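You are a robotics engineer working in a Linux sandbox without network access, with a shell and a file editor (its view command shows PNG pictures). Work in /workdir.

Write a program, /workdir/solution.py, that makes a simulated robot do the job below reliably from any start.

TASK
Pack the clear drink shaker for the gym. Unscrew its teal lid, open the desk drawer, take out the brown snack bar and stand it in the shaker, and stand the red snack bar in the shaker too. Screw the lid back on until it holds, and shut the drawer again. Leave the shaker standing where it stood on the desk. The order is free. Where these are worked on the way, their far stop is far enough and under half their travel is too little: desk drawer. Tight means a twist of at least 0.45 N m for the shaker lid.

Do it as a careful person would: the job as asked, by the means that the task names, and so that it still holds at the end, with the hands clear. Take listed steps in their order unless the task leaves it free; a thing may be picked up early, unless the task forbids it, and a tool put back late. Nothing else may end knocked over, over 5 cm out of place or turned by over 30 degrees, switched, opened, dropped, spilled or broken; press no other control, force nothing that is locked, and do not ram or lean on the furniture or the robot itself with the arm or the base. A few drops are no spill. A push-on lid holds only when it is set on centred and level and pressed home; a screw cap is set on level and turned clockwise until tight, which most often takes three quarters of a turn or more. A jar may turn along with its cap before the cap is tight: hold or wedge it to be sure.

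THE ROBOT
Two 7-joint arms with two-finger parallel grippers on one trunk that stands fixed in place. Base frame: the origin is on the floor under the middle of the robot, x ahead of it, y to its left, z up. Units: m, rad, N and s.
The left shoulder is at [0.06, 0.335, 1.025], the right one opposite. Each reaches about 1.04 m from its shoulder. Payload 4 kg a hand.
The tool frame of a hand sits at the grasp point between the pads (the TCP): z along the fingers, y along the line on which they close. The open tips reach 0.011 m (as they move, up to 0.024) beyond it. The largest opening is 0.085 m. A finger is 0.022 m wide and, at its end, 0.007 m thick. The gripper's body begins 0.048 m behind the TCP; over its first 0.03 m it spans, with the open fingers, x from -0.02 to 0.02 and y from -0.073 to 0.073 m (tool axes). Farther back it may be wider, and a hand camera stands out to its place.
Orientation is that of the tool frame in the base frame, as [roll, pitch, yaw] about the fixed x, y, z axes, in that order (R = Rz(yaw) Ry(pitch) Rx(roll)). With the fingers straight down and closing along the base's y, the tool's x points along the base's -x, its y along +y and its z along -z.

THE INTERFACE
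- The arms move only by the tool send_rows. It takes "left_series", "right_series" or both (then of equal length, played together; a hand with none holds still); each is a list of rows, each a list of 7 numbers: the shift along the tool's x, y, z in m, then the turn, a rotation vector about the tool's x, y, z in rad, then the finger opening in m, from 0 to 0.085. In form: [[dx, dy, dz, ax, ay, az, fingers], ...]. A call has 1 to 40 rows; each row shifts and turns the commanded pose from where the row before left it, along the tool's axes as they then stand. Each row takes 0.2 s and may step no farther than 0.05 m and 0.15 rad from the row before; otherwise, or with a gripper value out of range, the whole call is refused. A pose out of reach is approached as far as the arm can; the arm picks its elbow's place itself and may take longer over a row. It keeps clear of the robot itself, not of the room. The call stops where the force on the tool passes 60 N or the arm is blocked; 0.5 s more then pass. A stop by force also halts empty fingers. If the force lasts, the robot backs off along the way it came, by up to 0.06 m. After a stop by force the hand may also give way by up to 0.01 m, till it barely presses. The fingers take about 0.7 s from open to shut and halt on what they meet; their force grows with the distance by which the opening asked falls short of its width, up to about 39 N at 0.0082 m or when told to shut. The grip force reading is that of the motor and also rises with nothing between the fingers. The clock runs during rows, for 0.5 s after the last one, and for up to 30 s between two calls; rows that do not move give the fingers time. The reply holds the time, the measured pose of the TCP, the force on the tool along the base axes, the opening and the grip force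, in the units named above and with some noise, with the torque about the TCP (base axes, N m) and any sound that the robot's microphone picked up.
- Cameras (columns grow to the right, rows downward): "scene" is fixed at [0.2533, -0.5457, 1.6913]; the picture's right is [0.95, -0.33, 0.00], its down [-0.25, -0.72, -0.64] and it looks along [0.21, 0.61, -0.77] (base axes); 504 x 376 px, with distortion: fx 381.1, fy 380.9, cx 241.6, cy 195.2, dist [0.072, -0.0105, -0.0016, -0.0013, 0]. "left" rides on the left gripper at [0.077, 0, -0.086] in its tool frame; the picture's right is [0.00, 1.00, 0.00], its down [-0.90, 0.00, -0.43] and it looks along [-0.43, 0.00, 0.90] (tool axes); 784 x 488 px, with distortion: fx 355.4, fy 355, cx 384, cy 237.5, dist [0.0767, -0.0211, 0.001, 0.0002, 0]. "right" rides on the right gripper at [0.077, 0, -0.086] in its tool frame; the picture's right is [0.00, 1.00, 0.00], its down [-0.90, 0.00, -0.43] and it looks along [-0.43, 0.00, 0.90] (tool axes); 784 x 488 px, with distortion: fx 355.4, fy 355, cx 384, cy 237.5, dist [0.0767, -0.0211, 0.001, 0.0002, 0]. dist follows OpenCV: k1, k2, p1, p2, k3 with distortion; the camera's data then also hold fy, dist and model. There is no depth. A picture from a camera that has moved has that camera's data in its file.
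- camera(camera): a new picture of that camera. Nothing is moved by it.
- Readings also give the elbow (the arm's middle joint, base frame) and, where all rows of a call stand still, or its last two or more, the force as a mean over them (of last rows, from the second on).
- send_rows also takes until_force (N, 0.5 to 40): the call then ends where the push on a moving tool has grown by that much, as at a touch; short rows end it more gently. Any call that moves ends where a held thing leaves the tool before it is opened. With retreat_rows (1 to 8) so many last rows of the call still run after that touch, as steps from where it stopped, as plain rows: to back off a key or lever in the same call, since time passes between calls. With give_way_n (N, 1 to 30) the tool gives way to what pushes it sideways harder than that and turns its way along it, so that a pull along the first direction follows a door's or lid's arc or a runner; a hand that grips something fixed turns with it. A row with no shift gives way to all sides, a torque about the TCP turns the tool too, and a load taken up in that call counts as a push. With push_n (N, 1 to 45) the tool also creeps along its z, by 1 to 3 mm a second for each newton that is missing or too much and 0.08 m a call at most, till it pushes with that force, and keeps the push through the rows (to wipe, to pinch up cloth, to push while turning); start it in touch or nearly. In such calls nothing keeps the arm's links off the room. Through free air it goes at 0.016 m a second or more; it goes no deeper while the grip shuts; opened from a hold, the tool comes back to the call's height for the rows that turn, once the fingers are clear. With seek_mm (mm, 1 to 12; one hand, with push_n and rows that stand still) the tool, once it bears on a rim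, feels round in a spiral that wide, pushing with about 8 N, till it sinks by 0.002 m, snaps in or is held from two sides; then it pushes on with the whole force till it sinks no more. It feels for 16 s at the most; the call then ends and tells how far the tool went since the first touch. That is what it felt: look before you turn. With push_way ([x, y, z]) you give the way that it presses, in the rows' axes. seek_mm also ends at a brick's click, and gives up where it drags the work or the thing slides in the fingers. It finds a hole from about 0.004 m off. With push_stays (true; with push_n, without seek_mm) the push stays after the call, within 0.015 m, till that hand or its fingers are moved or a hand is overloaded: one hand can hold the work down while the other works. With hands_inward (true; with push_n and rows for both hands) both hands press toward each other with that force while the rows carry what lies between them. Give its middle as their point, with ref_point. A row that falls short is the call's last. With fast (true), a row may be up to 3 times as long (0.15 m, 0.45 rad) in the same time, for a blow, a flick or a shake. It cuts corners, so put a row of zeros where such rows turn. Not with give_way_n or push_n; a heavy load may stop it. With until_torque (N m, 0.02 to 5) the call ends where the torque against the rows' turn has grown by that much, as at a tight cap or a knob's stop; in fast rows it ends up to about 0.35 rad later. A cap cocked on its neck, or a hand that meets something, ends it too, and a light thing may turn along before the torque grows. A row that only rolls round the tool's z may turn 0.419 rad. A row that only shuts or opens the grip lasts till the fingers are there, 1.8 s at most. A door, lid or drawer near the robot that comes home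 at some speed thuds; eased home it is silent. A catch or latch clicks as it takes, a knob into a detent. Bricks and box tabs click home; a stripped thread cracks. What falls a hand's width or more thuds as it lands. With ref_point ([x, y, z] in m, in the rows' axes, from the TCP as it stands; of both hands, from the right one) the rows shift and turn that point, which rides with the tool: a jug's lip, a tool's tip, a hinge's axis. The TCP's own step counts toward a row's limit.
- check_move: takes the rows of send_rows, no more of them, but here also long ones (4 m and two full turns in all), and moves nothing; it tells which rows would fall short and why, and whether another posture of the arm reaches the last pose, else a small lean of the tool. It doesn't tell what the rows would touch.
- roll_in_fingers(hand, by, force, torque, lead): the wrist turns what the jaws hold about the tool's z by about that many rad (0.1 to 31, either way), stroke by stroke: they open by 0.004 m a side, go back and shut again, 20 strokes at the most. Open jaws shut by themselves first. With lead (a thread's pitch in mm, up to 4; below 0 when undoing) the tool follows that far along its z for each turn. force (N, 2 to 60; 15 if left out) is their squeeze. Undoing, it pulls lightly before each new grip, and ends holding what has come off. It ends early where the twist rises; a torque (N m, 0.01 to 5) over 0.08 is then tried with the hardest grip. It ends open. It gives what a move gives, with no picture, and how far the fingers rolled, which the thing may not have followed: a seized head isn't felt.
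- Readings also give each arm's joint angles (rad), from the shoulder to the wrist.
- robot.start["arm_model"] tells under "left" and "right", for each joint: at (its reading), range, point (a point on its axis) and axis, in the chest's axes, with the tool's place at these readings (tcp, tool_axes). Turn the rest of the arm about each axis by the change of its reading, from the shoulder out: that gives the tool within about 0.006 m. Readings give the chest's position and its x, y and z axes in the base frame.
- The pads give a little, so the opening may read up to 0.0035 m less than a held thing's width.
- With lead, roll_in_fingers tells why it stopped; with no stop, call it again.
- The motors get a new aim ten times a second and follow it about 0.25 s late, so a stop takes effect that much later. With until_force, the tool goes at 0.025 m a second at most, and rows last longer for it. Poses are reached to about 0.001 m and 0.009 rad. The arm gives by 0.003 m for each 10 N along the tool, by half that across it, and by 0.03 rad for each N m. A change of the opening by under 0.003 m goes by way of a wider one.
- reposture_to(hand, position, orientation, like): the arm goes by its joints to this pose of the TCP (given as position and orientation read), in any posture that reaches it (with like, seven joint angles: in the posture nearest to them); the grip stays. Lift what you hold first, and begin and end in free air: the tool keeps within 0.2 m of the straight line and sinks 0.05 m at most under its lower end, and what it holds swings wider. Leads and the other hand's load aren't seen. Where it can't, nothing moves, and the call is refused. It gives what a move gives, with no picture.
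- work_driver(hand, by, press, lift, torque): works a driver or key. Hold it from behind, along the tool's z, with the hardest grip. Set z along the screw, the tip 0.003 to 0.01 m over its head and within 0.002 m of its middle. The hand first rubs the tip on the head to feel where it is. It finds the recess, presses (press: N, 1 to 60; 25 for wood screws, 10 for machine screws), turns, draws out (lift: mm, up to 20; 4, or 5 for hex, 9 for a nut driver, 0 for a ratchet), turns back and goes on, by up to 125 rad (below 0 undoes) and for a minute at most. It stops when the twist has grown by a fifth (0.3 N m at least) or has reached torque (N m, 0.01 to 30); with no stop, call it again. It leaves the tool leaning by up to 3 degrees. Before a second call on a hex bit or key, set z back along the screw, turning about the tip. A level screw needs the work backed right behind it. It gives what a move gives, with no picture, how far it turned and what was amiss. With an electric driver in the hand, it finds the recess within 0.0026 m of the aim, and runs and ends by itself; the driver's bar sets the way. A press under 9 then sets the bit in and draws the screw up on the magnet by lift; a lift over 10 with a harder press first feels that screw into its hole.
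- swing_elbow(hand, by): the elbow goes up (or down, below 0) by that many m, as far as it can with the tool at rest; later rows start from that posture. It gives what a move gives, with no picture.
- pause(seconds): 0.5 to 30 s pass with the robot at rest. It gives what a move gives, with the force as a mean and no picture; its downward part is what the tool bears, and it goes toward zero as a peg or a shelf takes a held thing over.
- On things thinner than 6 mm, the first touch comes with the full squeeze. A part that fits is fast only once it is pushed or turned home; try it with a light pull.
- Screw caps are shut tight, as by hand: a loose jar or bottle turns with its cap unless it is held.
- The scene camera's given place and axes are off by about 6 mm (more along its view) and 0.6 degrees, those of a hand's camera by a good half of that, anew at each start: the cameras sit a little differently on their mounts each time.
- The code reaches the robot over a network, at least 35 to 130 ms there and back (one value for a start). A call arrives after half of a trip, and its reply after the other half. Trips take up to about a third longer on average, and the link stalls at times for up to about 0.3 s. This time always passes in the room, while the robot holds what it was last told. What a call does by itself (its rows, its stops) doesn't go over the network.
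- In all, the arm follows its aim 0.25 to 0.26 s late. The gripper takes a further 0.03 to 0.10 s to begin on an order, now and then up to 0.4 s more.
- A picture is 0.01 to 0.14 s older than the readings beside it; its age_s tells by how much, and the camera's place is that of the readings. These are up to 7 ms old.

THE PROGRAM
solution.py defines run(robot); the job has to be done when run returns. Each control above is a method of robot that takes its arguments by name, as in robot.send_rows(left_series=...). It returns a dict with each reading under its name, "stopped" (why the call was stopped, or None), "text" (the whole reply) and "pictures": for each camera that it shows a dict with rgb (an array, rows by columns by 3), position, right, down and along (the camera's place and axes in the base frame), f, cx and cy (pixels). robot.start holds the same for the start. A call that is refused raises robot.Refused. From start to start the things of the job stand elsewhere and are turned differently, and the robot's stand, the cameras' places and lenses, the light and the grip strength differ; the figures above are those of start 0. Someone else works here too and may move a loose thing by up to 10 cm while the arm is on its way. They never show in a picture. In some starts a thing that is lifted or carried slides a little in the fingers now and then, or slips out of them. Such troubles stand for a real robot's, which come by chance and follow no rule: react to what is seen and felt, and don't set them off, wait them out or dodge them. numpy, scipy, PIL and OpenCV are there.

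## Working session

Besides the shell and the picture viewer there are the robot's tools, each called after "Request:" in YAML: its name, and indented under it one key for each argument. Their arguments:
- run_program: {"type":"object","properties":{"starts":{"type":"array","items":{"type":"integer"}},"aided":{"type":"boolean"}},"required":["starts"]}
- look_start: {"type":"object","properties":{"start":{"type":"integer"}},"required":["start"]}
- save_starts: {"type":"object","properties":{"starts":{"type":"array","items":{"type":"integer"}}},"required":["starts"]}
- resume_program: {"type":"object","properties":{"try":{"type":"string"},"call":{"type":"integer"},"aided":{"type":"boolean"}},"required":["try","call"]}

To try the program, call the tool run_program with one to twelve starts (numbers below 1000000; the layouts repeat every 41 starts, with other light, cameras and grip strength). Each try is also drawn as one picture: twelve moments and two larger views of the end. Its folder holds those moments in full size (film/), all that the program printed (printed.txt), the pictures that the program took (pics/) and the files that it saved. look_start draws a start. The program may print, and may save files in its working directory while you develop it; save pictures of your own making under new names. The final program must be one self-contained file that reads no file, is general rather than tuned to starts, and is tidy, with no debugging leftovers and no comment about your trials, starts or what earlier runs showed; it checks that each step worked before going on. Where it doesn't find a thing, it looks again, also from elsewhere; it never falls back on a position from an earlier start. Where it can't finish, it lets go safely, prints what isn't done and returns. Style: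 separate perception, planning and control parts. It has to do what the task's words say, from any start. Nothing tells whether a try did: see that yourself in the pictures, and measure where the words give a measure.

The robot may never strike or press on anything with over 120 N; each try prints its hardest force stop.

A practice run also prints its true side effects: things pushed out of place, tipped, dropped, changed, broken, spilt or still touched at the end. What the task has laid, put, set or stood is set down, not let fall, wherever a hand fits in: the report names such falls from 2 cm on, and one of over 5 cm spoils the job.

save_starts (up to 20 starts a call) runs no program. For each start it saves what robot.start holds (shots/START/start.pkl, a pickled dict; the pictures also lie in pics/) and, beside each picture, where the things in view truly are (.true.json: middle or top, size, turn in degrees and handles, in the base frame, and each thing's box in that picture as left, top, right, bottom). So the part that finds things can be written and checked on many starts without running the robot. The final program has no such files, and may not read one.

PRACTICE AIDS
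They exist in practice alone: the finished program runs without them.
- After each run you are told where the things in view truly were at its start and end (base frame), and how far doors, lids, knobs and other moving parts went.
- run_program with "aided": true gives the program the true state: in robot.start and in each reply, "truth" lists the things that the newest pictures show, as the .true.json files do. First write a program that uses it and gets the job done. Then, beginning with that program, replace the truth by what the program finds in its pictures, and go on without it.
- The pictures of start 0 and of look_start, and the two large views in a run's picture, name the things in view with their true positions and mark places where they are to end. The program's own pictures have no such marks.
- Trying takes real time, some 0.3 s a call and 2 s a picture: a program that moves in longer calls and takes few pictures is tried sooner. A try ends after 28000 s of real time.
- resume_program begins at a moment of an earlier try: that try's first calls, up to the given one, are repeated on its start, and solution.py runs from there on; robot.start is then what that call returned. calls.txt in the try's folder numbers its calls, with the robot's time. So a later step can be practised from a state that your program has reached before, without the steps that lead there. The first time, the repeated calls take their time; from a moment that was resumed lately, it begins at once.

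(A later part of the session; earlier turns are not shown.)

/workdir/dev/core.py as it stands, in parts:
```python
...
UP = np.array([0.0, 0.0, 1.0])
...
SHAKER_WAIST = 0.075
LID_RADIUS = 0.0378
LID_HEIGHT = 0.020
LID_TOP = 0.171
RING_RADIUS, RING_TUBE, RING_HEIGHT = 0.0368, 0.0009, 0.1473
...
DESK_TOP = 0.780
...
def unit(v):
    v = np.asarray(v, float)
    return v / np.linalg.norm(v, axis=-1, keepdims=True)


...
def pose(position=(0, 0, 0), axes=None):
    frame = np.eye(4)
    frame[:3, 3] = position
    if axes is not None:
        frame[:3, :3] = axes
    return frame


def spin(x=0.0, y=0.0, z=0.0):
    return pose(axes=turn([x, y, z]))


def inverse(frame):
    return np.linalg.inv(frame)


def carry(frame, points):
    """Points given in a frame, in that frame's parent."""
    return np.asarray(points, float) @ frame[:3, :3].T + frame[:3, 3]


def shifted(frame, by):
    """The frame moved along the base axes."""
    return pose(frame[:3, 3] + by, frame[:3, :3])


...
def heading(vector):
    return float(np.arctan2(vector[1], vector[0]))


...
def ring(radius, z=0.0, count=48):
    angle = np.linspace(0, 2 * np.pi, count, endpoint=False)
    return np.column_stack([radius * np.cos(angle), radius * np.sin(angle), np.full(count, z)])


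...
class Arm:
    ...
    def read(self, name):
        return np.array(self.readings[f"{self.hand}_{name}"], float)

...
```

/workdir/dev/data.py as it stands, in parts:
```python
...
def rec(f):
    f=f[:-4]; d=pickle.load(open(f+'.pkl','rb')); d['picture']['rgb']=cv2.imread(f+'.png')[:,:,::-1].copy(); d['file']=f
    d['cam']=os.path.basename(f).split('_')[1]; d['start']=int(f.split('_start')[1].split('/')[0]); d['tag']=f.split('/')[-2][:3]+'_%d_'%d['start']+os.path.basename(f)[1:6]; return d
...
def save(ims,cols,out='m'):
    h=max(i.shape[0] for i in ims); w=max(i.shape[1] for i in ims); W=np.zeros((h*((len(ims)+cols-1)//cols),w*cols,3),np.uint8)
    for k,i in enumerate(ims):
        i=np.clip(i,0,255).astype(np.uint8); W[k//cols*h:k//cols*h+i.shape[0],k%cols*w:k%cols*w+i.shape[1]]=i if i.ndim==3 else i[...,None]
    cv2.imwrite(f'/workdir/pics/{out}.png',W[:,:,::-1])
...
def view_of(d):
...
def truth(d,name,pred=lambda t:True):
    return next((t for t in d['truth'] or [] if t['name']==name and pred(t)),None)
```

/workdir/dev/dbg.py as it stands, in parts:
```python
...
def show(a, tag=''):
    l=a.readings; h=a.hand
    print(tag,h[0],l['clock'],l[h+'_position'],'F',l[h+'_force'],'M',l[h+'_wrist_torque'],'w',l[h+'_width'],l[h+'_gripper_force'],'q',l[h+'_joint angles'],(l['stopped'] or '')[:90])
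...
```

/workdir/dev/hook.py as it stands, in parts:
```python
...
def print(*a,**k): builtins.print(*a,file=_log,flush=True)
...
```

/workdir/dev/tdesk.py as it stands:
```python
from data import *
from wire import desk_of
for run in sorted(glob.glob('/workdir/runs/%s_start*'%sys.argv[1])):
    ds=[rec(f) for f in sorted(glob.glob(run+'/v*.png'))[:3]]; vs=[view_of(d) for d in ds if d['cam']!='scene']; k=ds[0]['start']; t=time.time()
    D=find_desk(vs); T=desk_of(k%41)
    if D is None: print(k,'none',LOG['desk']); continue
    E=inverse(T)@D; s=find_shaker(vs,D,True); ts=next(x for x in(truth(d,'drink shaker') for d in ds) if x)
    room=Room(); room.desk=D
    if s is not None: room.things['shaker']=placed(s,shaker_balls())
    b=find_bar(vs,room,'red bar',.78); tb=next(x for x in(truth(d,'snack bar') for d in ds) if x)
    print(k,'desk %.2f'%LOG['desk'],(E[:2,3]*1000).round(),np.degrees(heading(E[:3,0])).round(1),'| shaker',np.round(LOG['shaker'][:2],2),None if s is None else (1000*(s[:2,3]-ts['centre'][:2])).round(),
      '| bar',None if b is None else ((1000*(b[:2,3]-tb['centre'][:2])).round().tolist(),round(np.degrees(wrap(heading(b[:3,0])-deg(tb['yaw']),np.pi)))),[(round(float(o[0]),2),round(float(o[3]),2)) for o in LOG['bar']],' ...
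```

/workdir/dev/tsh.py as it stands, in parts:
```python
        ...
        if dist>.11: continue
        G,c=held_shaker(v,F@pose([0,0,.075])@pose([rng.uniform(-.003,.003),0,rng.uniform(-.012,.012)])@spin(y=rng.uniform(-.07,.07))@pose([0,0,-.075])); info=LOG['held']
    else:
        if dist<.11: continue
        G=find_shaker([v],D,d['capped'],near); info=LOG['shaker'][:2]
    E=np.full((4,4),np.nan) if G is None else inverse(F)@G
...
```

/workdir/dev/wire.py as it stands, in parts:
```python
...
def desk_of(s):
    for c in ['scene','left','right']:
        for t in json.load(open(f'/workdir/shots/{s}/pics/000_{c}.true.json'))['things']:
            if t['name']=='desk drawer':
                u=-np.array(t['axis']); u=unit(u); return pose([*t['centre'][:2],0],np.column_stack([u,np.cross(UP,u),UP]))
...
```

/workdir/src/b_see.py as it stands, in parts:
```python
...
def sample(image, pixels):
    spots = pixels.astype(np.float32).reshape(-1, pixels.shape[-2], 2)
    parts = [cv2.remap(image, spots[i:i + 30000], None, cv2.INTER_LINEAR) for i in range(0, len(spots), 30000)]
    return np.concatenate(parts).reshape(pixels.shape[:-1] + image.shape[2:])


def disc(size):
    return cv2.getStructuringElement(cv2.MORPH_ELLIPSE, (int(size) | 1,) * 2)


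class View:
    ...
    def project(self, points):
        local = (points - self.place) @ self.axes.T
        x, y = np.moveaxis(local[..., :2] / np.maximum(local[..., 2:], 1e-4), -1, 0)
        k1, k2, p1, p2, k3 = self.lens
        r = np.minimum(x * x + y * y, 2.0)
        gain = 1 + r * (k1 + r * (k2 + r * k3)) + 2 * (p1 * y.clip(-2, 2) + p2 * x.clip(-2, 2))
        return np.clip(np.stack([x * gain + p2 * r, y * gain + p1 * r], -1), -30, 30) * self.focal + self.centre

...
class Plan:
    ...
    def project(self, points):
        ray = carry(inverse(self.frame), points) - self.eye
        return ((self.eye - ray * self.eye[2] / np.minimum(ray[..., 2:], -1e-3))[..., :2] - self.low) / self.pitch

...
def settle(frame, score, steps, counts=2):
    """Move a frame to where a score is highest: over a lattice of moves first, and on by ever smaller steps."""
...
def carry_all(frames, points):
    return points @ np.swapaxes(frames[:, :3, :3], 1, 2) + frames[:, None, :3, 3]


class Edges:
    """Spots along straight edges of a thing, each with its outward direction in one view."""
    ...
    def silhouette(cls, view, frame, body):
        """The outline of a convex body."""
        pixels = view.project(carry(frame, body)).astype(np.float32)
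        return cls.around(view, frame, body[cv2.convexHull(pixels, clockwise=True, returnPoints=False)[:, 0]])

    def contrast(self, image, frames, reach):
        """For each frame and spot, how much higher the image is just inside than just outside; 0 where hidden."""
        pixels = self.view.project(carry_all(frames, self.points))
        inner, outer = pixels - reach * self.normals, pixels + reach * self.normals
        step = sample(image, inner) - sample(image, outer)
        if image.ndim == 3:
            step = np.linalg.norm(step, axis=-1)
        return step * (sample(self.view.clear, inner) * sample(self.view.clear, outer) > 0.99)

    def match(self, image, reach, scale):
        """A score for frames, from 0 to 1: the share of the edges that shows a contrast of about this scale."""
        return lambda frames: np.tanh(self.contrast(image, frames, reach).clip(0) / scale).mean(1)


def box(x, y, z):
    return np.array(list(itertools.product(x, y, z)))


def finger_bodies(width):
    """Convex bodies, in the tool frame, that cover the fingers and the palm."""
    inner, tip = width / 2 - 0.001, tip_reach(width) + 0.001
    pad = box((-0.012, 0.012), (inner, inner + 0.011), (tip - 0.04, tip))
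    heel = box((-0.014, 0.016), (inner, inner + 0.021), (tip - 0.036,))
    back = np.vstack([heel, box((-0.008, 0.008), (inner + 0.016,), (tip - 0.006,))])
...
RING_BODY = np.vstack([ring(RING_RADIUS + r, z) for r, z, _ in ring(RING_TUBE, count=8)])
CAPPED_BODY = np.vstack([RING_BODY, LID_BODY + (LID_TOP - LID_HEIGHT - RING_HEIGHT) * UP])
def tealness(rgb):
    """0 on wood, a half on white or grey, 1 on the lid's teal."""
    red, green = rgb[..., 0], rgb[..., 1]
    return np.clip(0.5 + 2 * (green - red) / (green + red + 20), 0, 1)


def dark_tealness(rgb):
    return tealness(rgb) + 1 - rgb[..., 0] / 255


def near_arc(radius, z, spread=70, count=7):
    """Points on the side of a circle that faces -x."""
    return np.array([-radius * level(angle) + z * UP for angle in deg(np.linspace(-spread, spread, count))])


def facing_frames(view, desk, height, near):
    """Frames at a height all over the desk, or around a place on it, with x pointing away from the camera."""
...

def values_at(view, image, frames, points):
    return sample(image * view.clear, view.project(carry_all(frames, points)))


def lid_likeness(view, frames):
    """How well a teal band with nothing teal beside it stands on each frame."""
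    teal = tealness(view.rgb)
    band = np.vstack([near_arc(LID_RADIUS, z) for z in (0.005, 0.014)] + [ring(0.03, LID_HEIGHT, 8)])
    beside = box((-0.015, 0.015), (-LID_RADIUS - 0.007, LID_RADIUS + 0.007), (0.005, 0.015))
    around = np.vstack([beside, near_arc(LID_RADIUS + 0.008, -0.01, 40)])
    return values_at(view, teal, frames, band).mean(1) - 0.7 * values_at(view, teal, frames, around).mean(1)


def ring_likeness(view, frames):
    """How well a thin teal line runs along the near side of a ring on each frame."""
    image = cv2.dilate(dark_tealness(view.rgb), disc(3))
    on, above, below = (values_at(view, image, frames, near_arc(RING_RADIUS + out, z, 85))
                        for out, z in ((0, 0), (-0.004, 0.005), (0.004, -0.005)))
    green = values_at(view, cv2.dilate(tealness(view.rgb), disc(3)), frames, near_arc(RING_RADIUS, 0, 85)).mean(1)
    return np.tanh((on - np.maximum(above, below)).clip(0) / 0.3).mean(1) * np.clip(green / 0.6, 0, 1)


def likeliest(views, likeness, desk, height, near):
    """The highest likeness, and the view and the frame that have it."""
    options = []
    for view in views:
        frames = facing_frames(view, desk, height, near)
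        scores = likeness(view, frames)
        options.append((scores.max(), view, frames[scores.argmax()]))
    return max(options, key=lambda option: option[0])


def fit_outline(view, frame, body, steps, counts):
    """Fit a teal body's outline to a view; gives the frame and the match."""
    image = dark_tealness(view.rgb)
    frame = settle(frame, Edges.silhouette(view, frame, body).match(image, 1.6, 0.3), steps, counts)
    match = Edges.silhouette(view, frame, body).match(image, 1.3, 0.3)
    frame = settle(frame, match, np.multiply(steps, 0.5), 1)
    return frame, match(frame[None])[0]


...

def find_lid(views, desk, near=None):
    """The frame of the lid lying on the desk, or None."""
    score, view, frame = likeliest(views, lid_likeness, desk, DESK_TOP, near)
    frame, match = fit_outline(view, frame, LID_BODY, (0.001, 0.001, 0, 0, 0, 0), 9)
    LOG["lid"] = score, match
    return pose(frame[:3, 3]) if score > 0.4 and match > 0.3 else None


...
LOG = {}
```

View /workdir/pics/m.png

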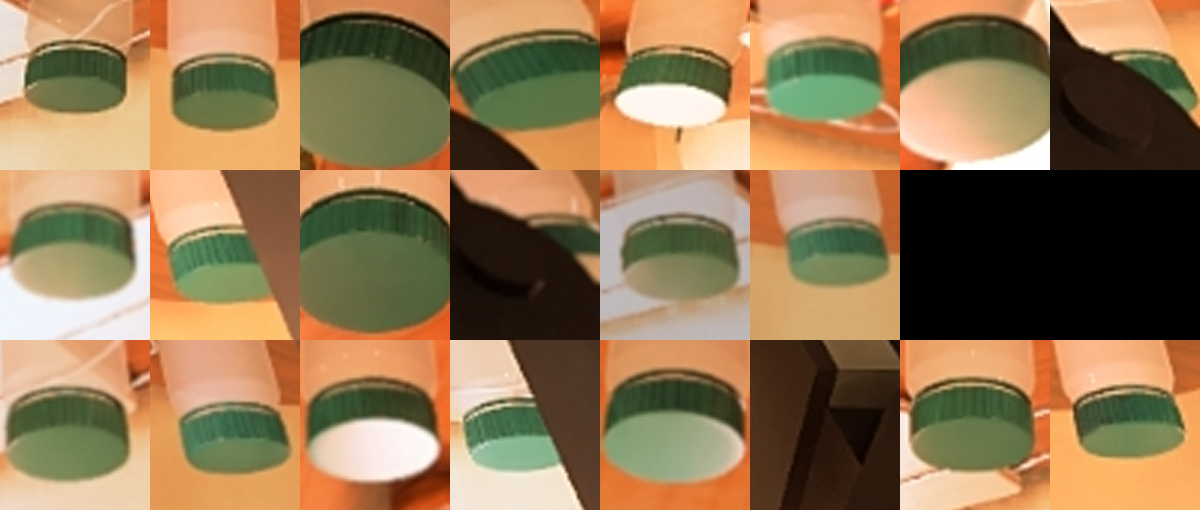

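```bash
cd /workdir && python - <<'E'
import re
s=open('src/b_see.py').read()
a=s.index('def values_at'); b=s.index('def find_lid')
new='''def values_at(view, image, frames, points):
    return sample(image * view.clear, view.project(carry_all(frames, points)))


def lid_likeness(view, frames):
    """How well a teal band with nothing teal beside or below it stands on each frame; the top may glare."""
    teal = np.clip(4 * tealness(view.rgb) - 2, 0, 1)
    band, top, beside, below = (values_at(view, teal, frames, points).mean(1) for points in (
        np.vstack([near_arc(LID_RADIUS, z, 75) for z in (0.004, 0.012)]), ring(0.03, LID_HEIGHT, 8),
        np.vstack([near_arc(LID_RADIUS + 0.007, z, 80, 2) for z in (0.004, 0.012)]),
        near_arc(LID_RADIUS + 0.006, -0.01, 40)))
    return 0.85 * band + 0.15 * top - 0.7 * beside - 0.5 * below


def ring_likeness(view, frames, margin=0.005):
    """How well a thin teal line runs along the near side of a ring on each frame, and ends where the ring does."""
    tone, teal = (cv2.dilate(image(view.rgb), disc(3)) for image in (dark_tealness, tealness))
    on, above, below = (values_at(view, tone, frames, near_arc(RING_RADIUS - 0.8 * z, z, 72, 9))
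                        for z in (0, margin, -margin))
    beyond = values_at(view, tone, frames, near_arc(RING_RADIUS + max(margin, 0.003), 0, 72, 2))
    line, ends = (np.tanh(step.clip(0) / 0.3).mean(1) for step in (on - np.maximum(above, below), on[:, [0, -1]] - beyond))
    colour = values_at(view, teal, frames, near_arc(RING_RADIUS, 0, 72)).mean(1)
    return line * (0.6 + 0.4 * ends) * np.clip(colour / 0.6, 0, 1)


def likeliest(views, likeness, desk, height, near):
    """The highest likeness, and the view and the frame that have it."""
    options = []
    for view in views:
        frames = facing_frames(view, desk, height, near)
        if near is not None:
            frames = np.concatenate([frames @ pose(z * UP) for z in (0, 0.0015, -0.0015)])
        scores = likeness(view, frames)
        options.append((scores.max(), view, frames[scores.argmax()]))
    return max(options, key=lambda option: option[0])


def fit_outline(view, frame, body, steps, counts):
    """Fit a teal body's outline to a view; gives the frame and the match."""
    image = dark_tealness(view.rgb)
    frame = settle(frame, Edges.silhouette(view, frame, body).match(image, 1.6, 0.3), steps, counts)
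    match = Edges.silhouette(view, frame, body).match(image, 1.3, 0.3)
    frame = settle(frame, match, np.multiply(steps, 0.5), 1)
    return frame, match(frame[None])[0]


def find_shaker(views, desk, capped, near=None):
    """The frame of the shaker standing on the desk, from its teal lid or the teal ring round its neck, or None."""
    likeness, height = (lid_likeness, LID_TOP - LID_HEIGHT) if capped else (ring_likeness, RING_HEIGHT)
    score, view, frame = likeliest(views, likeness, desk, DESK_TOP + height, near)
    frame[2, 3] = DESK_TOP + RING_HEIGHT
    close = np.linalg.norm(frame[:3, 3] - view.place) < 0.35
    frame, match = fit_outline(view, frame, CAPPED_BODY if capped else RING_BODY,
                               (0.002, 0.0008, 0.0006, 0, 0, 0) if close else (0.003, 0.002, 0, 0, 0, 0), (12, 6, 6, 0, 0, 0))
    LOG["shaker"] = score, match, frame[2, 3] - DESK_TOP - RING_HEIGHT
    return pose([*frame[:2, 3], DESK_TOP]) if score > 0.4 and match > 0.3 else None


def held_shaker(view, guess):
    """The frame of the shaker in the hand whose camera took the view (or None), and whether its lid is on."""
    frame = guess @ pose([0, 0, RING_HEIGHT])
    frame = frame @ spin(z=heading(-carry(inverse(frame), view.place)))
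    frame = settle(frame, lambda frames: ring_likeness(view, frames, 0.002), (0.002, 0.0015, 0.0007, 0, 0.025, 0),
                   (7, 1, 24, 0, 6, 0))
    likeness = ring_likeness(view, frame[None], 0.002)[0]
    frame, match = fit_outline(view, frame, RING_BODY, (0.0006, 0.0003, 0.0002, 0.004, 0.006, 0), (5, 3, 3, 1, 2, 0))
    band = values_at(view, tealness(view.rgb), frame[None], near_arc(LID_RADIUS, 0.0075, 60))
    LOG["held"] = likeness, match
    return frame @ pose([0, 0, -RING_HEIGHT]) if likeness > 0.4 else None, bool(np.median(band) > 0.6)


'''
open('src/b_see.py','w').write(s[:a]+new+s[b:])
E
./build stub; cd dev; (python tsh.py stand > /tmp/a & python tsh.py hand >/tmp/b & python tsh.py lid > /tmp/c & python tdesk.py 022 | cut -c1-100 > /tmp/d; wait); tail -n 22 /tmp/a /tmp/b /tmp/c /tmp/d; nproc
```

```text
==> /tmp/a <==
017_20_095_l [ 0.24  1.    0.8   0.76 27.27  3.2   0.    0.  ]
017_20_097_l [  0.16   1.     0.86   0.5   84.53 -12.28   0.     0.  ]
017_20_127_l [ 0.23  1.    0.8   0.74 25.9   3.35  0.    0.  ]
018_11_054_r [  0.16   1.     0.91   0.53  57.98 -13.87   0.     0.  ]
018_11_252_l [ 0.16  0.    0.96  0.55 28.87  2.16  0.    0.  ]
018_12_139_r [ 0.16  0.    0.97  0.57 22.04 -2.34  0.    0.  ]
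018_16_048_l [  0.16   1.     0.8    0.49  83.24 -19.82   0.     0.  ]
018_2_058_r [ 0.16  1.    0.92  0.57 49.93 12.86  0.    0.  ]
018_20_058_l [  0.16   1.     0.85   0.56  63.59 -15.22   0.     0.  ]
018_4_050_r [ 0.16  1.    0.88  0.69 29.23 -7.79  0.    0.  ]
018_4_141_l [ 0.16  0.    0.99  0.7   4.5  -1.35  0.    0.  ]
018_8_054_l [  0.15   1.     0.81   0.49  92.75 -21.73   0.     0.  ]
018_8_185_l [ 0.15  0.    0.98  0.75 34.31  2.8   0.    0.  ]
018_8_265_l [ 0.15  0.    0.96  0.91 31.23  8.47  0.    0.  ]
018_8_309_l [ 0.15  0.    0.99  0.91 31.72  8.47  0.    0.  ]
020_16_049_l [  0.16   1.     0.79   0.49  82.77 -20.02   0.     0.  ]
020_20_058_l [  0.16   1.     0.87   0.54  63.89 -15.12   0.     0.  ]
0.44 s each
0.11 0 45 min [0.86 0.55] max [1.   0.91] median [ 0.99  0.71  1.35 -0.04  0.    0.  ] sd [9.   1.98 0.   0.  ]
0.11 1 23 min [0.79 0.49] max [1.  0.9] median [ 0.95  0.58  1.26 -0.88  0.    0.  ] sd [34.68  8.68  0.    0.  ]
0.2 0 46 min [0.53 0.57] max [1.  0.8] median [ 0.99  0.71 -0.4   0.03  0.    0.  ] sd [1.03 0.65 0.   0.  ]
0.2 1 23 min [0.56 0.71] max [0.97 0.99] median [0.85 0.96 2.5  0.46 0.   0.  ] sd [7.   1.06 0.   0.  ]

==> /tmp/b <==
018_2_061_r [ 0.08  1.    0.99  0.62  6.26 -0.39 -4.25  5.08]
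018_2_161_l [ 0.08  0.    0.97  0.53  1.85  0.51 -2.44  3.09]
018_2_230_l [ 0.08  0.    0.98  0.53  2.04  1.25 -2.88  3.6 ]
018_20_061_l [ 0.08  1.    0.99  0.58  5.04  1.56 -4.28  5.18]
018_20_148_l [ 0.08  0.    0.99  0.57  5.82 -0.96 -4.94  5.77]
018_4_053_r [ 0.09  1.    0.99  0.6   2.45 -2.32 -2.28  3.32]
018_4_144_l [ 0.08  0.    1.    0.57  5.26 -1.54 -2.94  3.99]
018_4_243_l [ 0.08  0.    1.    0.59  5.35 -0.15 -3.72  4.94]
018_4_287_l [ 0.08  0.    1.    0.73  5.61 -0.44 -2.75  3.69]
018_6_054_r [ 0.09  1.    0.97  0.86  6.42 -0.28 -3.37  3.87]
018_6_141_r [ 0.09  0.    0.98  0.79  2.75  2.26 -3.49  4.56]
018_6_207_r [ 0.09  0.    0.97  0.79  4.83  0.96 -4.32  5.39]
018_6_247_l [ 0.08  0.    0.98  0.55  6.64 -0.06 -5.39  6.01]
018_8_057_l [ 0.08  1.    0.98  0.93  0.97  0.72  0.89 -0.48]
020_16_052_l [ 0.08  1.    0.97  0.56  3.67 -0.68 -3.38  4.5 ]
020_16_140_l [ 0.08  0.    0.98  0.57 14.44 -0.74 -8.72  8.6 ]
020_16_236_l [ 0.08  0.    0.97  0.53  7.92 -0.4  -6.75  7.07]
020_20_061_l [ 0.08  1.    0.99  0.57  5.68  2.16 -4.77  5.49]
020_20_148_l [ 0.08  0.    0.99  0.57  6.16 -0.57 -4.67  5.42]
0.97 s each
0 0 45 min [0.89 0.51] max [1.   0.91] median [ 0.98  0.58  5.59 -0.15 -4.13  4.92] sd [3.09 1.14 2.39 2.57]
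0 1 23 min [0.93 0.52] max [1.   0.93] median [ 0.99  0.58  4.71 -0.38 -3.38  4.5 ] sd [2.14 1.11 1.91 2.03]

==> /tmp/c <==
017_18_321_r [0.27 1.   0.   0.02  nan  nan  nan  nan]
0.54 s each
0 0 13 min [0.44 0.86] max [1.   0.96] median [ 0.83  0.93  0.12 -0.05 -1.5   0.  ] sd [0.58 0.44 0.86 0.  ]
0.2 1 1 min [0.   0.02] max [0.   0.02] median [0.   0.02  nan  nan  nan  nan] sd [nan nan nan nan]

==> /tmp/d <==
42 desk 0.93 [-8.  5.] -0.0 | shaker [0.62 0.93] [5. 2.] | bar ([2.0, 0.0], -1) [(0.69, 0.15), (0.65
44 desk 0.97 [0. 2.] 0.3 | shaker [0.54 0.84] [ 1. -1.] | bar ([-1.0, -0.0], 0) [(1.27, 0.13), (1.01
50 desk 0.91 [-15.  -5.] 0.3 | shaker [0.79 0.96] [-7. -9.] | bar None [(1.0, 0.11), (1.09, 0.27), (
51 desk 0.96 [-5.  1.] -0.1 | shaker [0.39 0.71] None | bar ([-9.0, -2.0], -2) [(1.83, 0.15), (1.38,
53 desk 0.97 [-16.   6.] 0.7 | shaker [0.53 0.61] [-8.  4.] | bar ([2.0, 1.0], -3) [(0.87, 0.27), (0
54 desk 0.94 [-9. -7.] 0.7 | shaker [0.68 0.98] [ 0. -1.] | bar ([-6.0, 1.0], 0) [(0.63, 0.12), (0.9
55 desk 0.90 [-16.  11.] -0.1 | shaker [0.43 0.58] [-1.  3.] | bar ([-10.0, 0.0], 2) [(1.25, 0.1), (
61 desk 0.73 [1. 3.] 0.1 | shaker [0.   0.14] None | bar ([-1.0, 3.0], 0) [(2.27, 0.09), (1.46, 0.11
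62 desk 1.02 [-8. -9.] 0.1 | shaker [0.69 0.66] [15. 16.] | bar ([4.0, 7.0], -2) [(1.31, 0.15), (0.7
71 desk 1.06 [-8. -7.] 0.9 | shaker [0.52 0.39] [14.  2.] | bar ([-5.0, -0.0], 0) [(2.11, 0.13), (1.
78 desk 1.01 [-2.  1.] 0.4 | shaker [0.53 0.92] [-3.  2.] | bar None [(1.19, 0.07), (0.95, 0.1), (0.
80 desk 0.96 [-14. -22.] 0.6 | shaker [0.64 0.92] [-6.  2.] | bar ([-8.0, -7.0], -2) [(1.0, 0.12), (
2/workdir/dev/tsh.py:25: RuntimeWarning: All-NaN slice encountered
  if len(m): print(lo,c,len(m),'min',m[:,2:4].min(0).round(2),'max',m[:,2:4].max(0).round(2),'median',np.nanmedian(m[:,2:],0).round(2),'sd',np.nanstd(m[:,4:],0).round(2))
numpy/lib/_nanfunctions_impl.py:2015: RuntimeWarning: Degrees of freedom <= 0 for slice.
  var = nanvar(a, axis=axis, dtype=dtype, out=out, ddof=ddof,
```

```bash
cd /workdir/dev && cat > e7.py <<'E'
from data import *
from wire import desk_of
ims=[]
for tag in sys.argv[1:]:
    r,s,n=tag.split('_')[:3]; d=rec(glob.glob(f'/workdir/runs/{r}_start{s}/v{n}*.png')[0]); v=view_of(d); t=truth(d,'drink shaker'); F=pose([*t['centre'][:2],.78]); F=F@spin(z=heading(F[:3,3]-v.place))
    hand=np.linalg.norm((F[:3,3]-v.place)[:2])<.11
    G=held_shaker(v,F)[0] if hand else find_shaker([v],desk_of(int(s)%41),d['capped'],F)
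    c=v.project(carry(F,[0,0,.15])); z=1.4 if hand else 2.5; M=np.array([[z,0,350-z*c[0]],[0,z,130-z*c[1]]]); im=cv2.warpAffine(d['picture']['rgb'],M,(700,260),flags=cv2.INTER_CUBIC)
    for X,col in ((F,(0,0,255)),(G,(255,0,255))):
        if X is None: continue
        px=v.project(carry(X,ring(RING_RADIUS,RING_HEIGHT,60)))*z+M[:,2]
        for p in px: cv2.circle(im,tuple(p.round().astype(int)),1,col,-1)
    ims.append(im); print(tag,t['centre'],t['tilt'],v.place,d['tool'][:3,3],d['picture'].get('age_s'))
save(ims,2)
E
python e7.py 018_8_265 018_4_050 018_16_048 017_20_095 020_16_140 018_4_144 018_8_057 018_6_054
```

```text
018_8_265 [0.911, 0.359, 0.864] 0 [0.7599 0.354  0.9315] [0.8357 0.3572 0.8575] 0.028
018_4_050 [0.74, 0.103, 0.864] 0 [0.5868 0.0448 0.941 ] [0.6688 0.0769 0.8574] 0.031
018_16_048 [0.912, 0.161, 0.864] 0 [0.7602 0.1931 0.944 ] [0.8377 0.1754 0.8596] 0.016
017_20_095 [0.505, 0.763, 0.864] 0 [0.2645 0.7305 1.0057] [0.3457 0.74   0.9236] 0.03
020_16_140 [0.912, 0.164, 0.864] 0 [0.8335 0.1817 0.9392] [0.9106 0.1642 0.8542] 0.042
018_4_144 [0.74, 0.101, 0.864] 0 [0.66   0.0936 0.9347] [0.7385 0.1014 0.8554] 0.037
018_8_057 [0.909, 0.359, 0.864] 0 [0.8326 0.3546 0.9288] [0.9081 0.3579 0.8544] 0.035
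018_6_054 [0.798, 0.286, 0.864] 0 [0.7325 0.2314 0.9324] [0.7971 0.2855 0.8541] 0.044
```

View /workdir/pics/m.png

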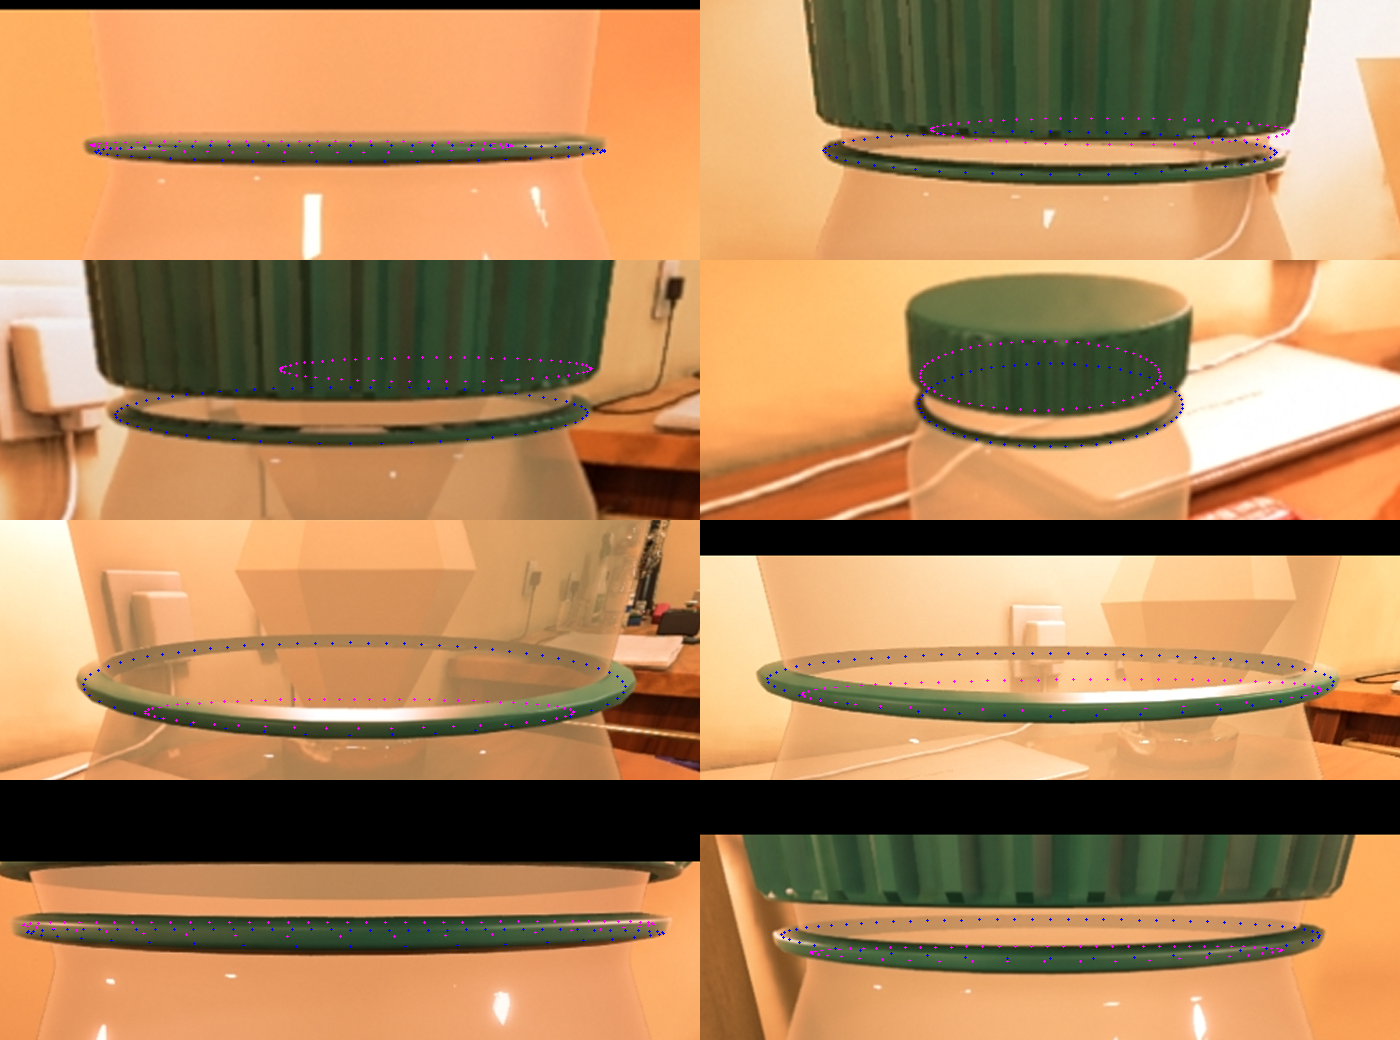

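```bash
cd /workdir && python - <<'E'
s=open('src/b_see.py').read()
s=s.replace('''        return lambda frames: np.tanh(self.contrast(image, frames, reach).clip(0) / scale).mean(1)
''','''        return lambda frames: np.tanh(self.contrast(image, frames, reach).clip(0) / scale).mean(1)

    def strict_match(self, image, reach, scale, sides):
        """Like match, but an edge must run the right way, and each side (a direction in the view) counts alike."""
        weights = np.clip(self.normals @ unit(sides).T, 0, None) ** 8
        weights = (weights / (weights.sum(0) + 1e-9)) @ np.linalg.norm(sides, axis=1)

        def score(frames):
            across, along = (self.contrast(image, frames, reach, ways) for ways in (None, self.normals[:, ::-1] * [-1, 1]))
            return np.tanh((across - np.abs(along)).clip(0) / scale) @ weights / weights.sum()
        return score
''')
s=s.replace('''    def contrast(self, image, frames, reach):
        """For each frame and spot, how much higher the image is just inside than just outside; 0 where hidden."""
        pixels = self.view.project(carry_all(frames, self.points))
        inner, outer = pixels - reach * self.normals, pixels + reach * self.normals
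''','''    def contrast(self, image, frames, reach, ways=None):
        """For each frame and spot, how much higher the image is just inside than just outside; 0 where hidden."""
        pixels, ways = self.view.project(carry_all(frames, self.points)), self.normals if ways is None else ways
        inner, outer = pixels - reach * ways, pixels + reach * ways
''')
a=s.index('def fit_outline'); b=s.index('def find_shaker')
s=s[:a]+'''def fit_outline(view, frame, body, steps, counts):
    """Fit a teal body's outline to a view; gives the frame and the match."""
    image = dark_tealness(view.rgb)
    right, down = unit(np.diff(view.project(carry(frame, [(0, 0.01, 0), (0, 0, 0), (0, 0, -0.01)])), axis=0))
    sides = np.array([right, -right, down, -0.3 * down])
    for reach, share, count in ((1.8, 1.0, counts), (1.4, 0.5, 1)):
        match = Edges.silhouette(view, frame, body).strict_match(image, reach, 0.4, sides)
        frame = settle(frame, match, np.multiply(steps, share), count)
    return frame, match(frame[None])[0]


'''+s[b:]
open('src/b_see.py','w').write(s)
E
./build stub; cd dev; (python tsh.py stand > /tmp/a & python tsh.py hand >/tmp/b ; wait; python tsh.py lid > /tmp/c 2>/dev/null & python tdesk.py 022 | cut -d'|' -f2 > /tmp/d; wait); tail -n 22 /tmp/a /tmp/b /tmp/c /tmp/d
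```

```text
==> /tmp/a <==
017_20_095_l [0.24 1.   0.8  0.69 3.5  0.23 0.   0.  ]
017_20_097_l [  0.16   1.     0.86   0.68  62.88 -14.63   0.     0.  ]
017_20_129_l [0.16 1.   0.92 0.51 6.74 2.02 0.   0.  ]
018_11_054_r [  0.16   1.     0.91   0.6   56.98 -13.93   0.     0.  ]
018_12_139_r [ 0.16  0.    0.97  0.55  4.3  -0.73  0.    0.  ]
018_16_048_l [  0.16   1.     0.8    0.6   82.73 -19.98   0.     0.  ]
018_2_058_r [ 0.16  1.    0.92  0.7  48.92 13.02  0.    0.  ]
018_20_058_l [  0.16   1.     0.85   0.63  64.33 -15.37   0.     0.  ]
018_4_050_r [ 0.16  1.    0.88  0.61 27.23 -7.86  0.    0.  ]
018_8_054_l [  0.15   1.     0.81   0.54  90.73 -21.84   0.     0.  ]
018_8_265_l [ 0.15  0.    0.96  0.59 40.39 10.94  0.    0.  ]
020_16_049_l [  0.16   1.     0.79   0.6   82.75 -20.22   0.     0.  ]
020_20_058_l [  0.16   1.     0.87   0.63  64.37 -15.35   0.     0.  ]
0.35 s each
0.11 0 45 min [0.86 0.47] max [1.  0.8] median [ 0.99  0.67  1.25 -0.02  0.    0.  ] sd [5.82 1.76 0.   0.  ]
0.11 1 23 min [0.79 0.51] max [1.   0.81] median [ 0.95  0.73  1.05 -0.79  0.    0.  ] sd [33.37  8.9   0.    0.  ]
0.2 0 46 min [0.53 0.43] max [1.   0.89] median [0.99 0.84 0.75 0.09 0.   0.  ] sd [1.16 0.64 0.   0.  ]
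0.2 1 23 min [0.56 0.69] max [0.97 0.96] median [0.85 0.9  1.69 0.28 0.   0.  ] sd [0.87 0.63 0.   0.  ]

==> /tmp/b <==
018_17_188_r [ 0.08  0.    0.96  0.55  0.36 -0.64 -1.98  3.39]
018_17_312_r [ 0.08  0.    0.96  0.55  1.01 -0.17 -1.97  3.22]
018_17_354_r [ 0.08  0.    0.94  0.52  1.19 -0.87 -2.41  4.04]
018_2_061_r [ 0.08  1.    0.99  0.52  0.21 -0.5  -1.72  4.83]
018_2_230_l [ 0.08  0.    0.98  0.58  0.42  0.6  -2.36  3.38]
018_2_274_l [ 0.08  0.    0.94  0.62  0.15 -0.17 -1.74  2.53]
018_20_061_l [ 0.08  1.    0.99  0.52  0.06  0.45 -1.64  4.67]
018_20_148_l [ 0.08  0.    0.99  0.44  0.05 -0.2  -1.99  5.  ]
018_6_054_r [ 0.09  1.    0.97  0.45  3.06  1.23 -2.68  3.45]
018_6_141_r [ 0.09  0.    0.98  0.44  4.09  2.46 -2.92  3.32]
018_6_207_r [ 0.09  0.    0.97  0.5   2.89  1.85 -2.68  3.16]
018_6_247_l [ 0.08  0.    0.98  0.47  4.83 -1.99 -4.75  5.88]
018_8_057_l [0.08 1.   0.98 0.58 0.66 0.54 0.04 1.07]
020_16_052_l [ 0.08  1.    0.97  0.55  0.88 -0.05 -1.9   3.38]
020_16_140_l [ 0.08  0.    0.98  0.38  8.66 -0.33 -6.61  7.84]
020_16_236_l [ 0.08  0.    0.97  0.39  6.81 -0.84 -6.8   7.75]
020_17_055_r [ 0.08  1.    0.98  0.58  0.81 -0.51 -1.4   2.73]
020_20_061_l [ 0.08  1.    0.99  0.53  0.29  0.67 -1.89  4.89]
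020_20_148_l [ 0.08  0.    0.99  0.62  0.5   0.66 -1.73  2.98]
0.94 s each
0 0 45 min [0.89 0.35] max [1.   0.65] median [ 0.98  0.51  1.32 -0.17 -2.41  3.38] sd [2.54 0.96 1.96 2.14]
0 1 23 min [0.93 0.39] max [1.   0.72] median [ 0.99  0.53  0.65 -0.08 -1.67  3.45] sd [1.27 0.71 1.32 1.63]

==> /tmp/c <==
017_18_321_r [0.27 1.   0.   0.01  nan  nan  nan  nan]
0.20 s each
0 0 13 min [0.44 0.75] max [1.   0.91] median [ 0.83  0.83  0.1  -0.05 -1.5   0.  ] sd [0.56 0.41 0.86 0.  ]
0.2 1 1 min [0.   0.01] max [0.   0.01] median [0.   0.01  nan  nan  nan  nan] sd [nan nan nan nan]

==> /tmp/d <==
 shaker [0.62 0.84] [7. 5.] 
 shaker [0.54 0.8 ] [ 0. -1.] 
 shaker [0.79 0.9 ] [-7. -8.] 
 shaker [0.39 0.7 ] None 
 shaker [0.53 0.62] [-8.  4.] 
 shaker [0.68 0.92] [ 0. -2.] 
 shaker [0.43 0.5 ] [13. -5.] 
 shaker [0.   0.07] None 
 shaker [0.69 0.57] [14. 17.] 
 shaker [0.52 0.46] [25. 18.] 
 shaker [0.53 0.82] [-3.  3.] 
 shaker [0.64 0.82] [-6.  1.] 
```

```bash
cd /workdir && python - <<'E'
s=open('src/b_see.py').read()
a=s.index('    def strict_match'); b=s.index('def box(')
s=s[:a]+'''    def strict_match(self, image, reach, scale, sides):
        """Like match, but an edge must run the right way, and each side (a direction in the view) must show."""
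        shares = np.clip(self.normals @ unit(sides).T, 0, None) ** 8
        shares, weights = shares / (shares.sum(0) + 1e-9), np.linalg.norm(sides, axis=1)

        def score(frames):
            across, along = (self.contrast(image, frames, reach, ways) for ways in (None, self.normals[:, ::-1] * [-1, 1]))
            shown = np.tanh((across - np.abs(along)).clip(0) / scale) @ shares
            return np.exp(np.average(np.log(shown + 0.1), axis=1, weights=weights)) - 0.1
        return score


'''+s[b:]
a=s.index('def lid_likeness'); b=s.index('def likeliest')
s=s[:a]+'''def teal_share(view, frames, points):
    """1 where the points are teal on the whole, less where they are merely dark."""
    return np.clip(values_at(view, cv2.dilate(tealness(view.rgb), disc(3)), frames, points).mean(1) / 0.25 - 1.4, 0, 1)


def lid_likeness(view, frames):
    """How well a dark teal band, with nothing like it beside or below, stands on each frame; the top may glare."""
    tone = np.clip(2 * dark_tealness(view.rgb) - 1.6, 0, 1)
    ribs = np.vstack([near_arc(LID_RADIUS, z, 72) for z in (0.004, 0.012)])
    band, top, beside, below = (values_at(view, tone, frames, points).mean(1) for points in (
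        ribs, ring(0.03, LID_HEIGHT, 8), np.vstack([near_arc(LID_RADIUS + 0.007, z, 80, 2) for z in (0.004, 0.012)]),
        near_arc(LID_RADIUS + 0.006, -0.01, 40)))
    return (0.85 * band + 0.15 * top - 0.6 * beside - 0.4 * below) * teal_share(view, frames, ribs)


def ring_likeness(view, frames, margin=0.005):
    """How well a thin teal line runs along the near side of a ring on each frame, and ends where the ring does."""
    tone = cv2.dilate(dark_tealness(view.rgb), disc(3))
    on, above, below = (values_at(view, tone, frames, near_arc(RING_RADIUS - 0.8 * z, z, 72, 9))
                        for z in (0, margin, -margin))
    beyond = np.max([values_at(view, tone, frames, near_arc(RING_RADIUS + max(margin, 0.003), z, 72, 2))
                     for z in (0, 0.001, -0.001)], axis=0)
    line, ends = (np.tanh(step.clip(0) / 0.3).mean(1) for step in (on - np.maximum(above, below), on[:, [0, -1]] - beyond))
    return line * (0.6 + 0.4 * ends) * teal_share(view, frames, near_arc(RING_RADIUS, 0))


'''+s[b:]
a=s.index('def held_shaker'); b=s.index('def find_lid')
s=s[:a]+'''def held_shaker(view, guess):
    """The frame of the shaker in the hand whose camera took the view (or None), and whether its lid is on.

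    Between the pads the shaker can slide along its axis and swing about the line on which they close.
    """
    waist, neck = guess @ pose(SHAKER_WAIST * UP), pose((RING_HEIGHT - SHAKER_WAIST) * UP)
    waist = waist @ spin(z=heading(-carry(inverse(waist), view.place)))
    waist = settle(waist, lambda frames: ring_likeness(view, frames @ neck, 0.002), (0, 0.001, 0.0005, 0, 0.015, 0),
                   (0, 2, 40, 0, 12, 0))
    likeness = ring_likeness(view, (waist @ neck)[None], 0.002)[0]
    waist, match = fit_outline(view, waist, carry(neck, RING_BODY), (0, 0.0003, 0.0002, 0, 0.005, 0), (0, 5, 15, 0, 10, 0))
    band = values_at(view, dark_tealness(view.rgb), (waist @ neck)[None], near_arc(LID_RADIUS, 0.0075, 60))
    LOG["held"] = likeness, match
    return waist @ pose(-SHAKER_WAIST * UP) if likeness > 0.4 else None, bool(np.median(band) > 1.15)


'''+s[b:]
open('src/b_see.py','w').write(s)
s=open('dev/tsh.py').read()
s=s.replace("pose([rng.uniform(-.003,.003),0,","pose([rng.uniform(-.001,.001),0,")
s=s.replace("        if dist<.11: continue\n","        if dist<.11: near=shifted(F,[*rng.uniform(-.01,.01,2),0])\n")
open('dev/tsh.py','w').write(s)
E
./build stub; cd dev; (python tsh.py stand > /tmp/a & python tsh.py hand >/tmp/b ; wait; python tsh.py lid > /tmp/c 2>/dev/null & python tdesk.py 022 | cut -d'|' -f2 > /tmp/d; wait); tail -n 22 /tmp/a /tmp/b /tmp/c /tmp/d
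```

```text
==> /tmp/a <==
018_12_139_r [ 0.16  0.    0.97  0.47  3.79 -0.7   0.    0.  ]
018_16_051_l [ 0.08  1.    0.82  0.38 21.95  2.57  0.    0.  ]
018_16_198_l [0.24 0.   0.21 0.65  nan  nan  nan  nan]
018_16_295_l [0.24 0.   0.17 0.66  nan  nan  nan  nan]
018_17_054_r [  0.08   1.     0.7    0.36 107.64 -57.29   0.     0.  ]
018_2_061_r [0.08 1.   0.7  0.29  nan  nan  nan  nan]
018_20_061_l [0.08 1.   0.64 0.23  nan  nan  nan  nan]
018_6_054_r [  0.09   1.     0.6    0.33 143.58  72.03   0.     0.  ]
018_7_054_r [  0.08   1.     0.69   0.35 124.7   59.79   0.     0.  ]
018_8_054_l [ 0.15  1.    0.84  0.44 13.89  4.47  0.    0.  ]
018_8_057_l [0.08 1.   0.    nan  nan  nan  nan  nan]
020_16_135_l [0.24 0.   0.17 0.64  nan  nan  nan  nan]
020_16_231_l [0.24 0.   0.19 0.66  nan  nan  nan  nan]
020_17_055_r [  0.08   1.     0.7    0.35 109.21 -58.16   0.     0.  ]
020_7_054_r [  0.08   1.     0.7    0.43 119.02  59.08   0.     0.  ]
0.38 s each
0 0 45 min [0.67 0.32] max [0.99 0.73] median [ 0.96  0.51  0.31 -0.08  0.    0.  ] sd [1.66 1.28 0.   0.  ]
0 1 23 min [ 0. nan] max [0.9 nan] median [ 0.7   0.37 21.95 -0.62  0.    0.  ] sd [56.67 39.64  0.    0.  ]
0.11 0 45 min [0.71 0.38] max [1.  0.8] median [0.99 0.63 1.15 0.   0.   0.  ] sd [0.81 0.72 0.   0.  ]
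0.11 1 23 min [0.84 0.44] max [1.  0.8] median [ 1.    0.69 -0.28  0.33  0.    0.  ] sd [2.98 1.09 0.   0.  ]
0.2 0 46 min [0.17 0.31] max [1.   0.87] median [0.99 0.78 0.86 0.06 0.   0.  ] sd [0.91 0.67 0.   0.  ]
0.2 1 23 min [0.82 0.68] max [0.99 0.96] median [0.92 0.9  1.69 0.35 0.   0.  ] sd [1.34 0.65 0.   0.  ]

==> /tmp/b <==
013_0_050_r [ 0.08  1.    0.96  0.41  3.33 -2.04 -0.91  2.35]
017_0_278_l [ 0.08  0.    0.99  0.4   2.28  1.69 -1.94  2.09]
017_18_295_l [ 0.09  0.    0.95  0.37  1.67 -0.21 -2.05  2.34]
017_20_100_l [ 0.08  1.    0.97  0.62  0.14  0.51  0.16 -0.25]
017_20_132_l [ 0.08  1.    0.95  0.63  0.09  0.12 -0.04  0.  ]
018_1_155_l [ 0.08  0.    0.8   0.26  9.86  0.99 -6.59  6.84]
018_1_297_l [ 0.08  0.    0.77  0.23  6.57  1.29 -4.53  4.69]
018_11_159_l [ 0.08  0.    0.92  0.29  3.8  -1.   -3.14  2.89]
018_12_142_r [ 0.08  0.    0.97  0.4   1.81 -0.57 -1.76  2.04]
018_12_270_r [ 0.08  0.    0.93  0.32  3.1   0.21 -2.21  1.84]
018_12_311_r [ 0.08  0.    0.98  0.36  3.62 -0.45 -3.72  3.89]
018_15_366_l [ 0.09  0.    0.83  0.23  8.4  -2.05 -5.93  6.05]
018_6_054_r [ 0.09  1.    0.95  0.41  4.91  2.07 -2.79  3.29]
018_6_247_l [ 0.08  0.    0.81  0.26  5.54 -2.41 -4.12  4.48]
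018_8_057_l [0.08 1.   0.86 0.51 0.61 0.61 0.23 0.79]
020_16_140_l [ 0.08  0.    0.85  0.28  8.25 -0.21 -5.66  6.14]
0.67 s each
0 0 45 min [0.77 0.23] max [1.   0.74] median [ 0.96  0.48  0.34 -0.21 -0.29  0.44] sd [2.52 0.9  1.83 1.92]
0 1 23 min [0.86 0.4 ] max [0.99 0.63] median [ 0.97  0.5   0.69  0.12 -0.12  0.51] sd [1.33 1.05 0.78 0.91]

==> /tmp/c <==
017_18_321_r [0.27 1.   0.   0.01  nan  nan  nan  nan]
0.32 s each
0 0 13 min [0.54 0.73] max [1.   0.92] median [ 0.85  0.82  0.12 -0.05 -1.5   0.  ] sd [0.5  0.4  0.94 0.  ]
0.2 1 1 min [0.   0.01] max [0.   0.01] median [0.   0.01  nan  nan  nan  nan] sd [nan nan nan nan]

==> /tmp/d <==
 shaker [0.79 0.83] [8. 5.] 
 shaker [0.8  0.79] [ 1. -2.] 
 shaker [0.82 0.9 ] [-7. -8.] 
 shaker [0.63 0.65] [-2. -2.] 
 shaker [0.68 0.59] [-8.  4.] 
 shaker [0.81 0.92] [ 0. -2.] 
 shaker [0.74 0.45] [12. -5.] 
 shaker [0.   0.04] None 
 shaker [0.78 0.78] [ 2. -8.] 
 shaker [0.66 0.68] [-3. -2.] 
 shaker [0.72 0.82] [-2.  2.] 
 shaker [0.79 0.82] [-6.  1.] /workdir/dev/core.py:62: RuntimeWarning: invalid value encountered in divide
  return v / np.linalg.norm(v, axis=-1, keepdims=True)
```

```bash
cd /workdir/dev && cat > e8.py <<'E'
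from data import *
ims=[]
for tag in sys.argv[1:]:
    r,s,n=tag.split('_')[:3]; d=rec(glob.glob(f'/workdir/runs/{r}_start{s}/v{n}*.png')[0]); v=view_of(d); t=truth(d,'drink shaker'); F=pose([*t['centre'][:2],.78]); F=F@spin(z=heading(F[:3,3]-v.place))
    G=held_shaker(v,F)[0]; N=pose(RING_HEIGHT*UP); f,m=fit_outline(v,F@N,RING_BODY,(0.0003, 0.0003, 0.0002, 0, 0.003, 0),2)
    print(tag,np.round(LOG['held'],2),'truth',ring_likeness(v,np.array([F@N,f]),.002).round(2),m.round(2),((inverse(F@N)@f)[:3,3]*1000).round(1))
    c=v.project(carry(F,[0,0,.15])); z=1.4; M=np.array([[z,0,350-z*c[0]],[0,z,100-z*c[1]]])
    for im in (d['picture']['rgb'],np.dstack([(dark_tealness(v.rgb)*128).astype(np.uint8)]*3)):
      im=cv2.warpAffine(im,M,(700,220),flags=cv2.INTER_CUBIC)
      for X,col in ((F,(0,0,255)),(G,(255,0,255))):
        px=v.project(carry(X,ring(RING_RADIUS,RING_HEIGHT,60)))*z+M[:,2]
        for p in px: cv2.circle(im,tuple(p.round().astype(int)),1,col,-1)
      ims.append(im)
save(ims,2)
E
python e8.py 018_1_155 018_15_366 020_16_140 018_6_247
```

```text
018_1_155 [0.86 0.4 ] truth [0.6 0.7] 0.4 [-0.1  1.3 -0.1]
018_15_366 [0.83 0.25] truth [0.68 0.69] 0.48 [ 0.3 -0.1 -0.1]
020_16_140 [0.92 0.59] truth [0.8 0.7] 0.6 [ 0.2 -0.2  0.4]
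018_6_247 [0.8  0.25] truth [0.61 0.67] 0.51 [ 0.5 -0.4 -0. ]
```

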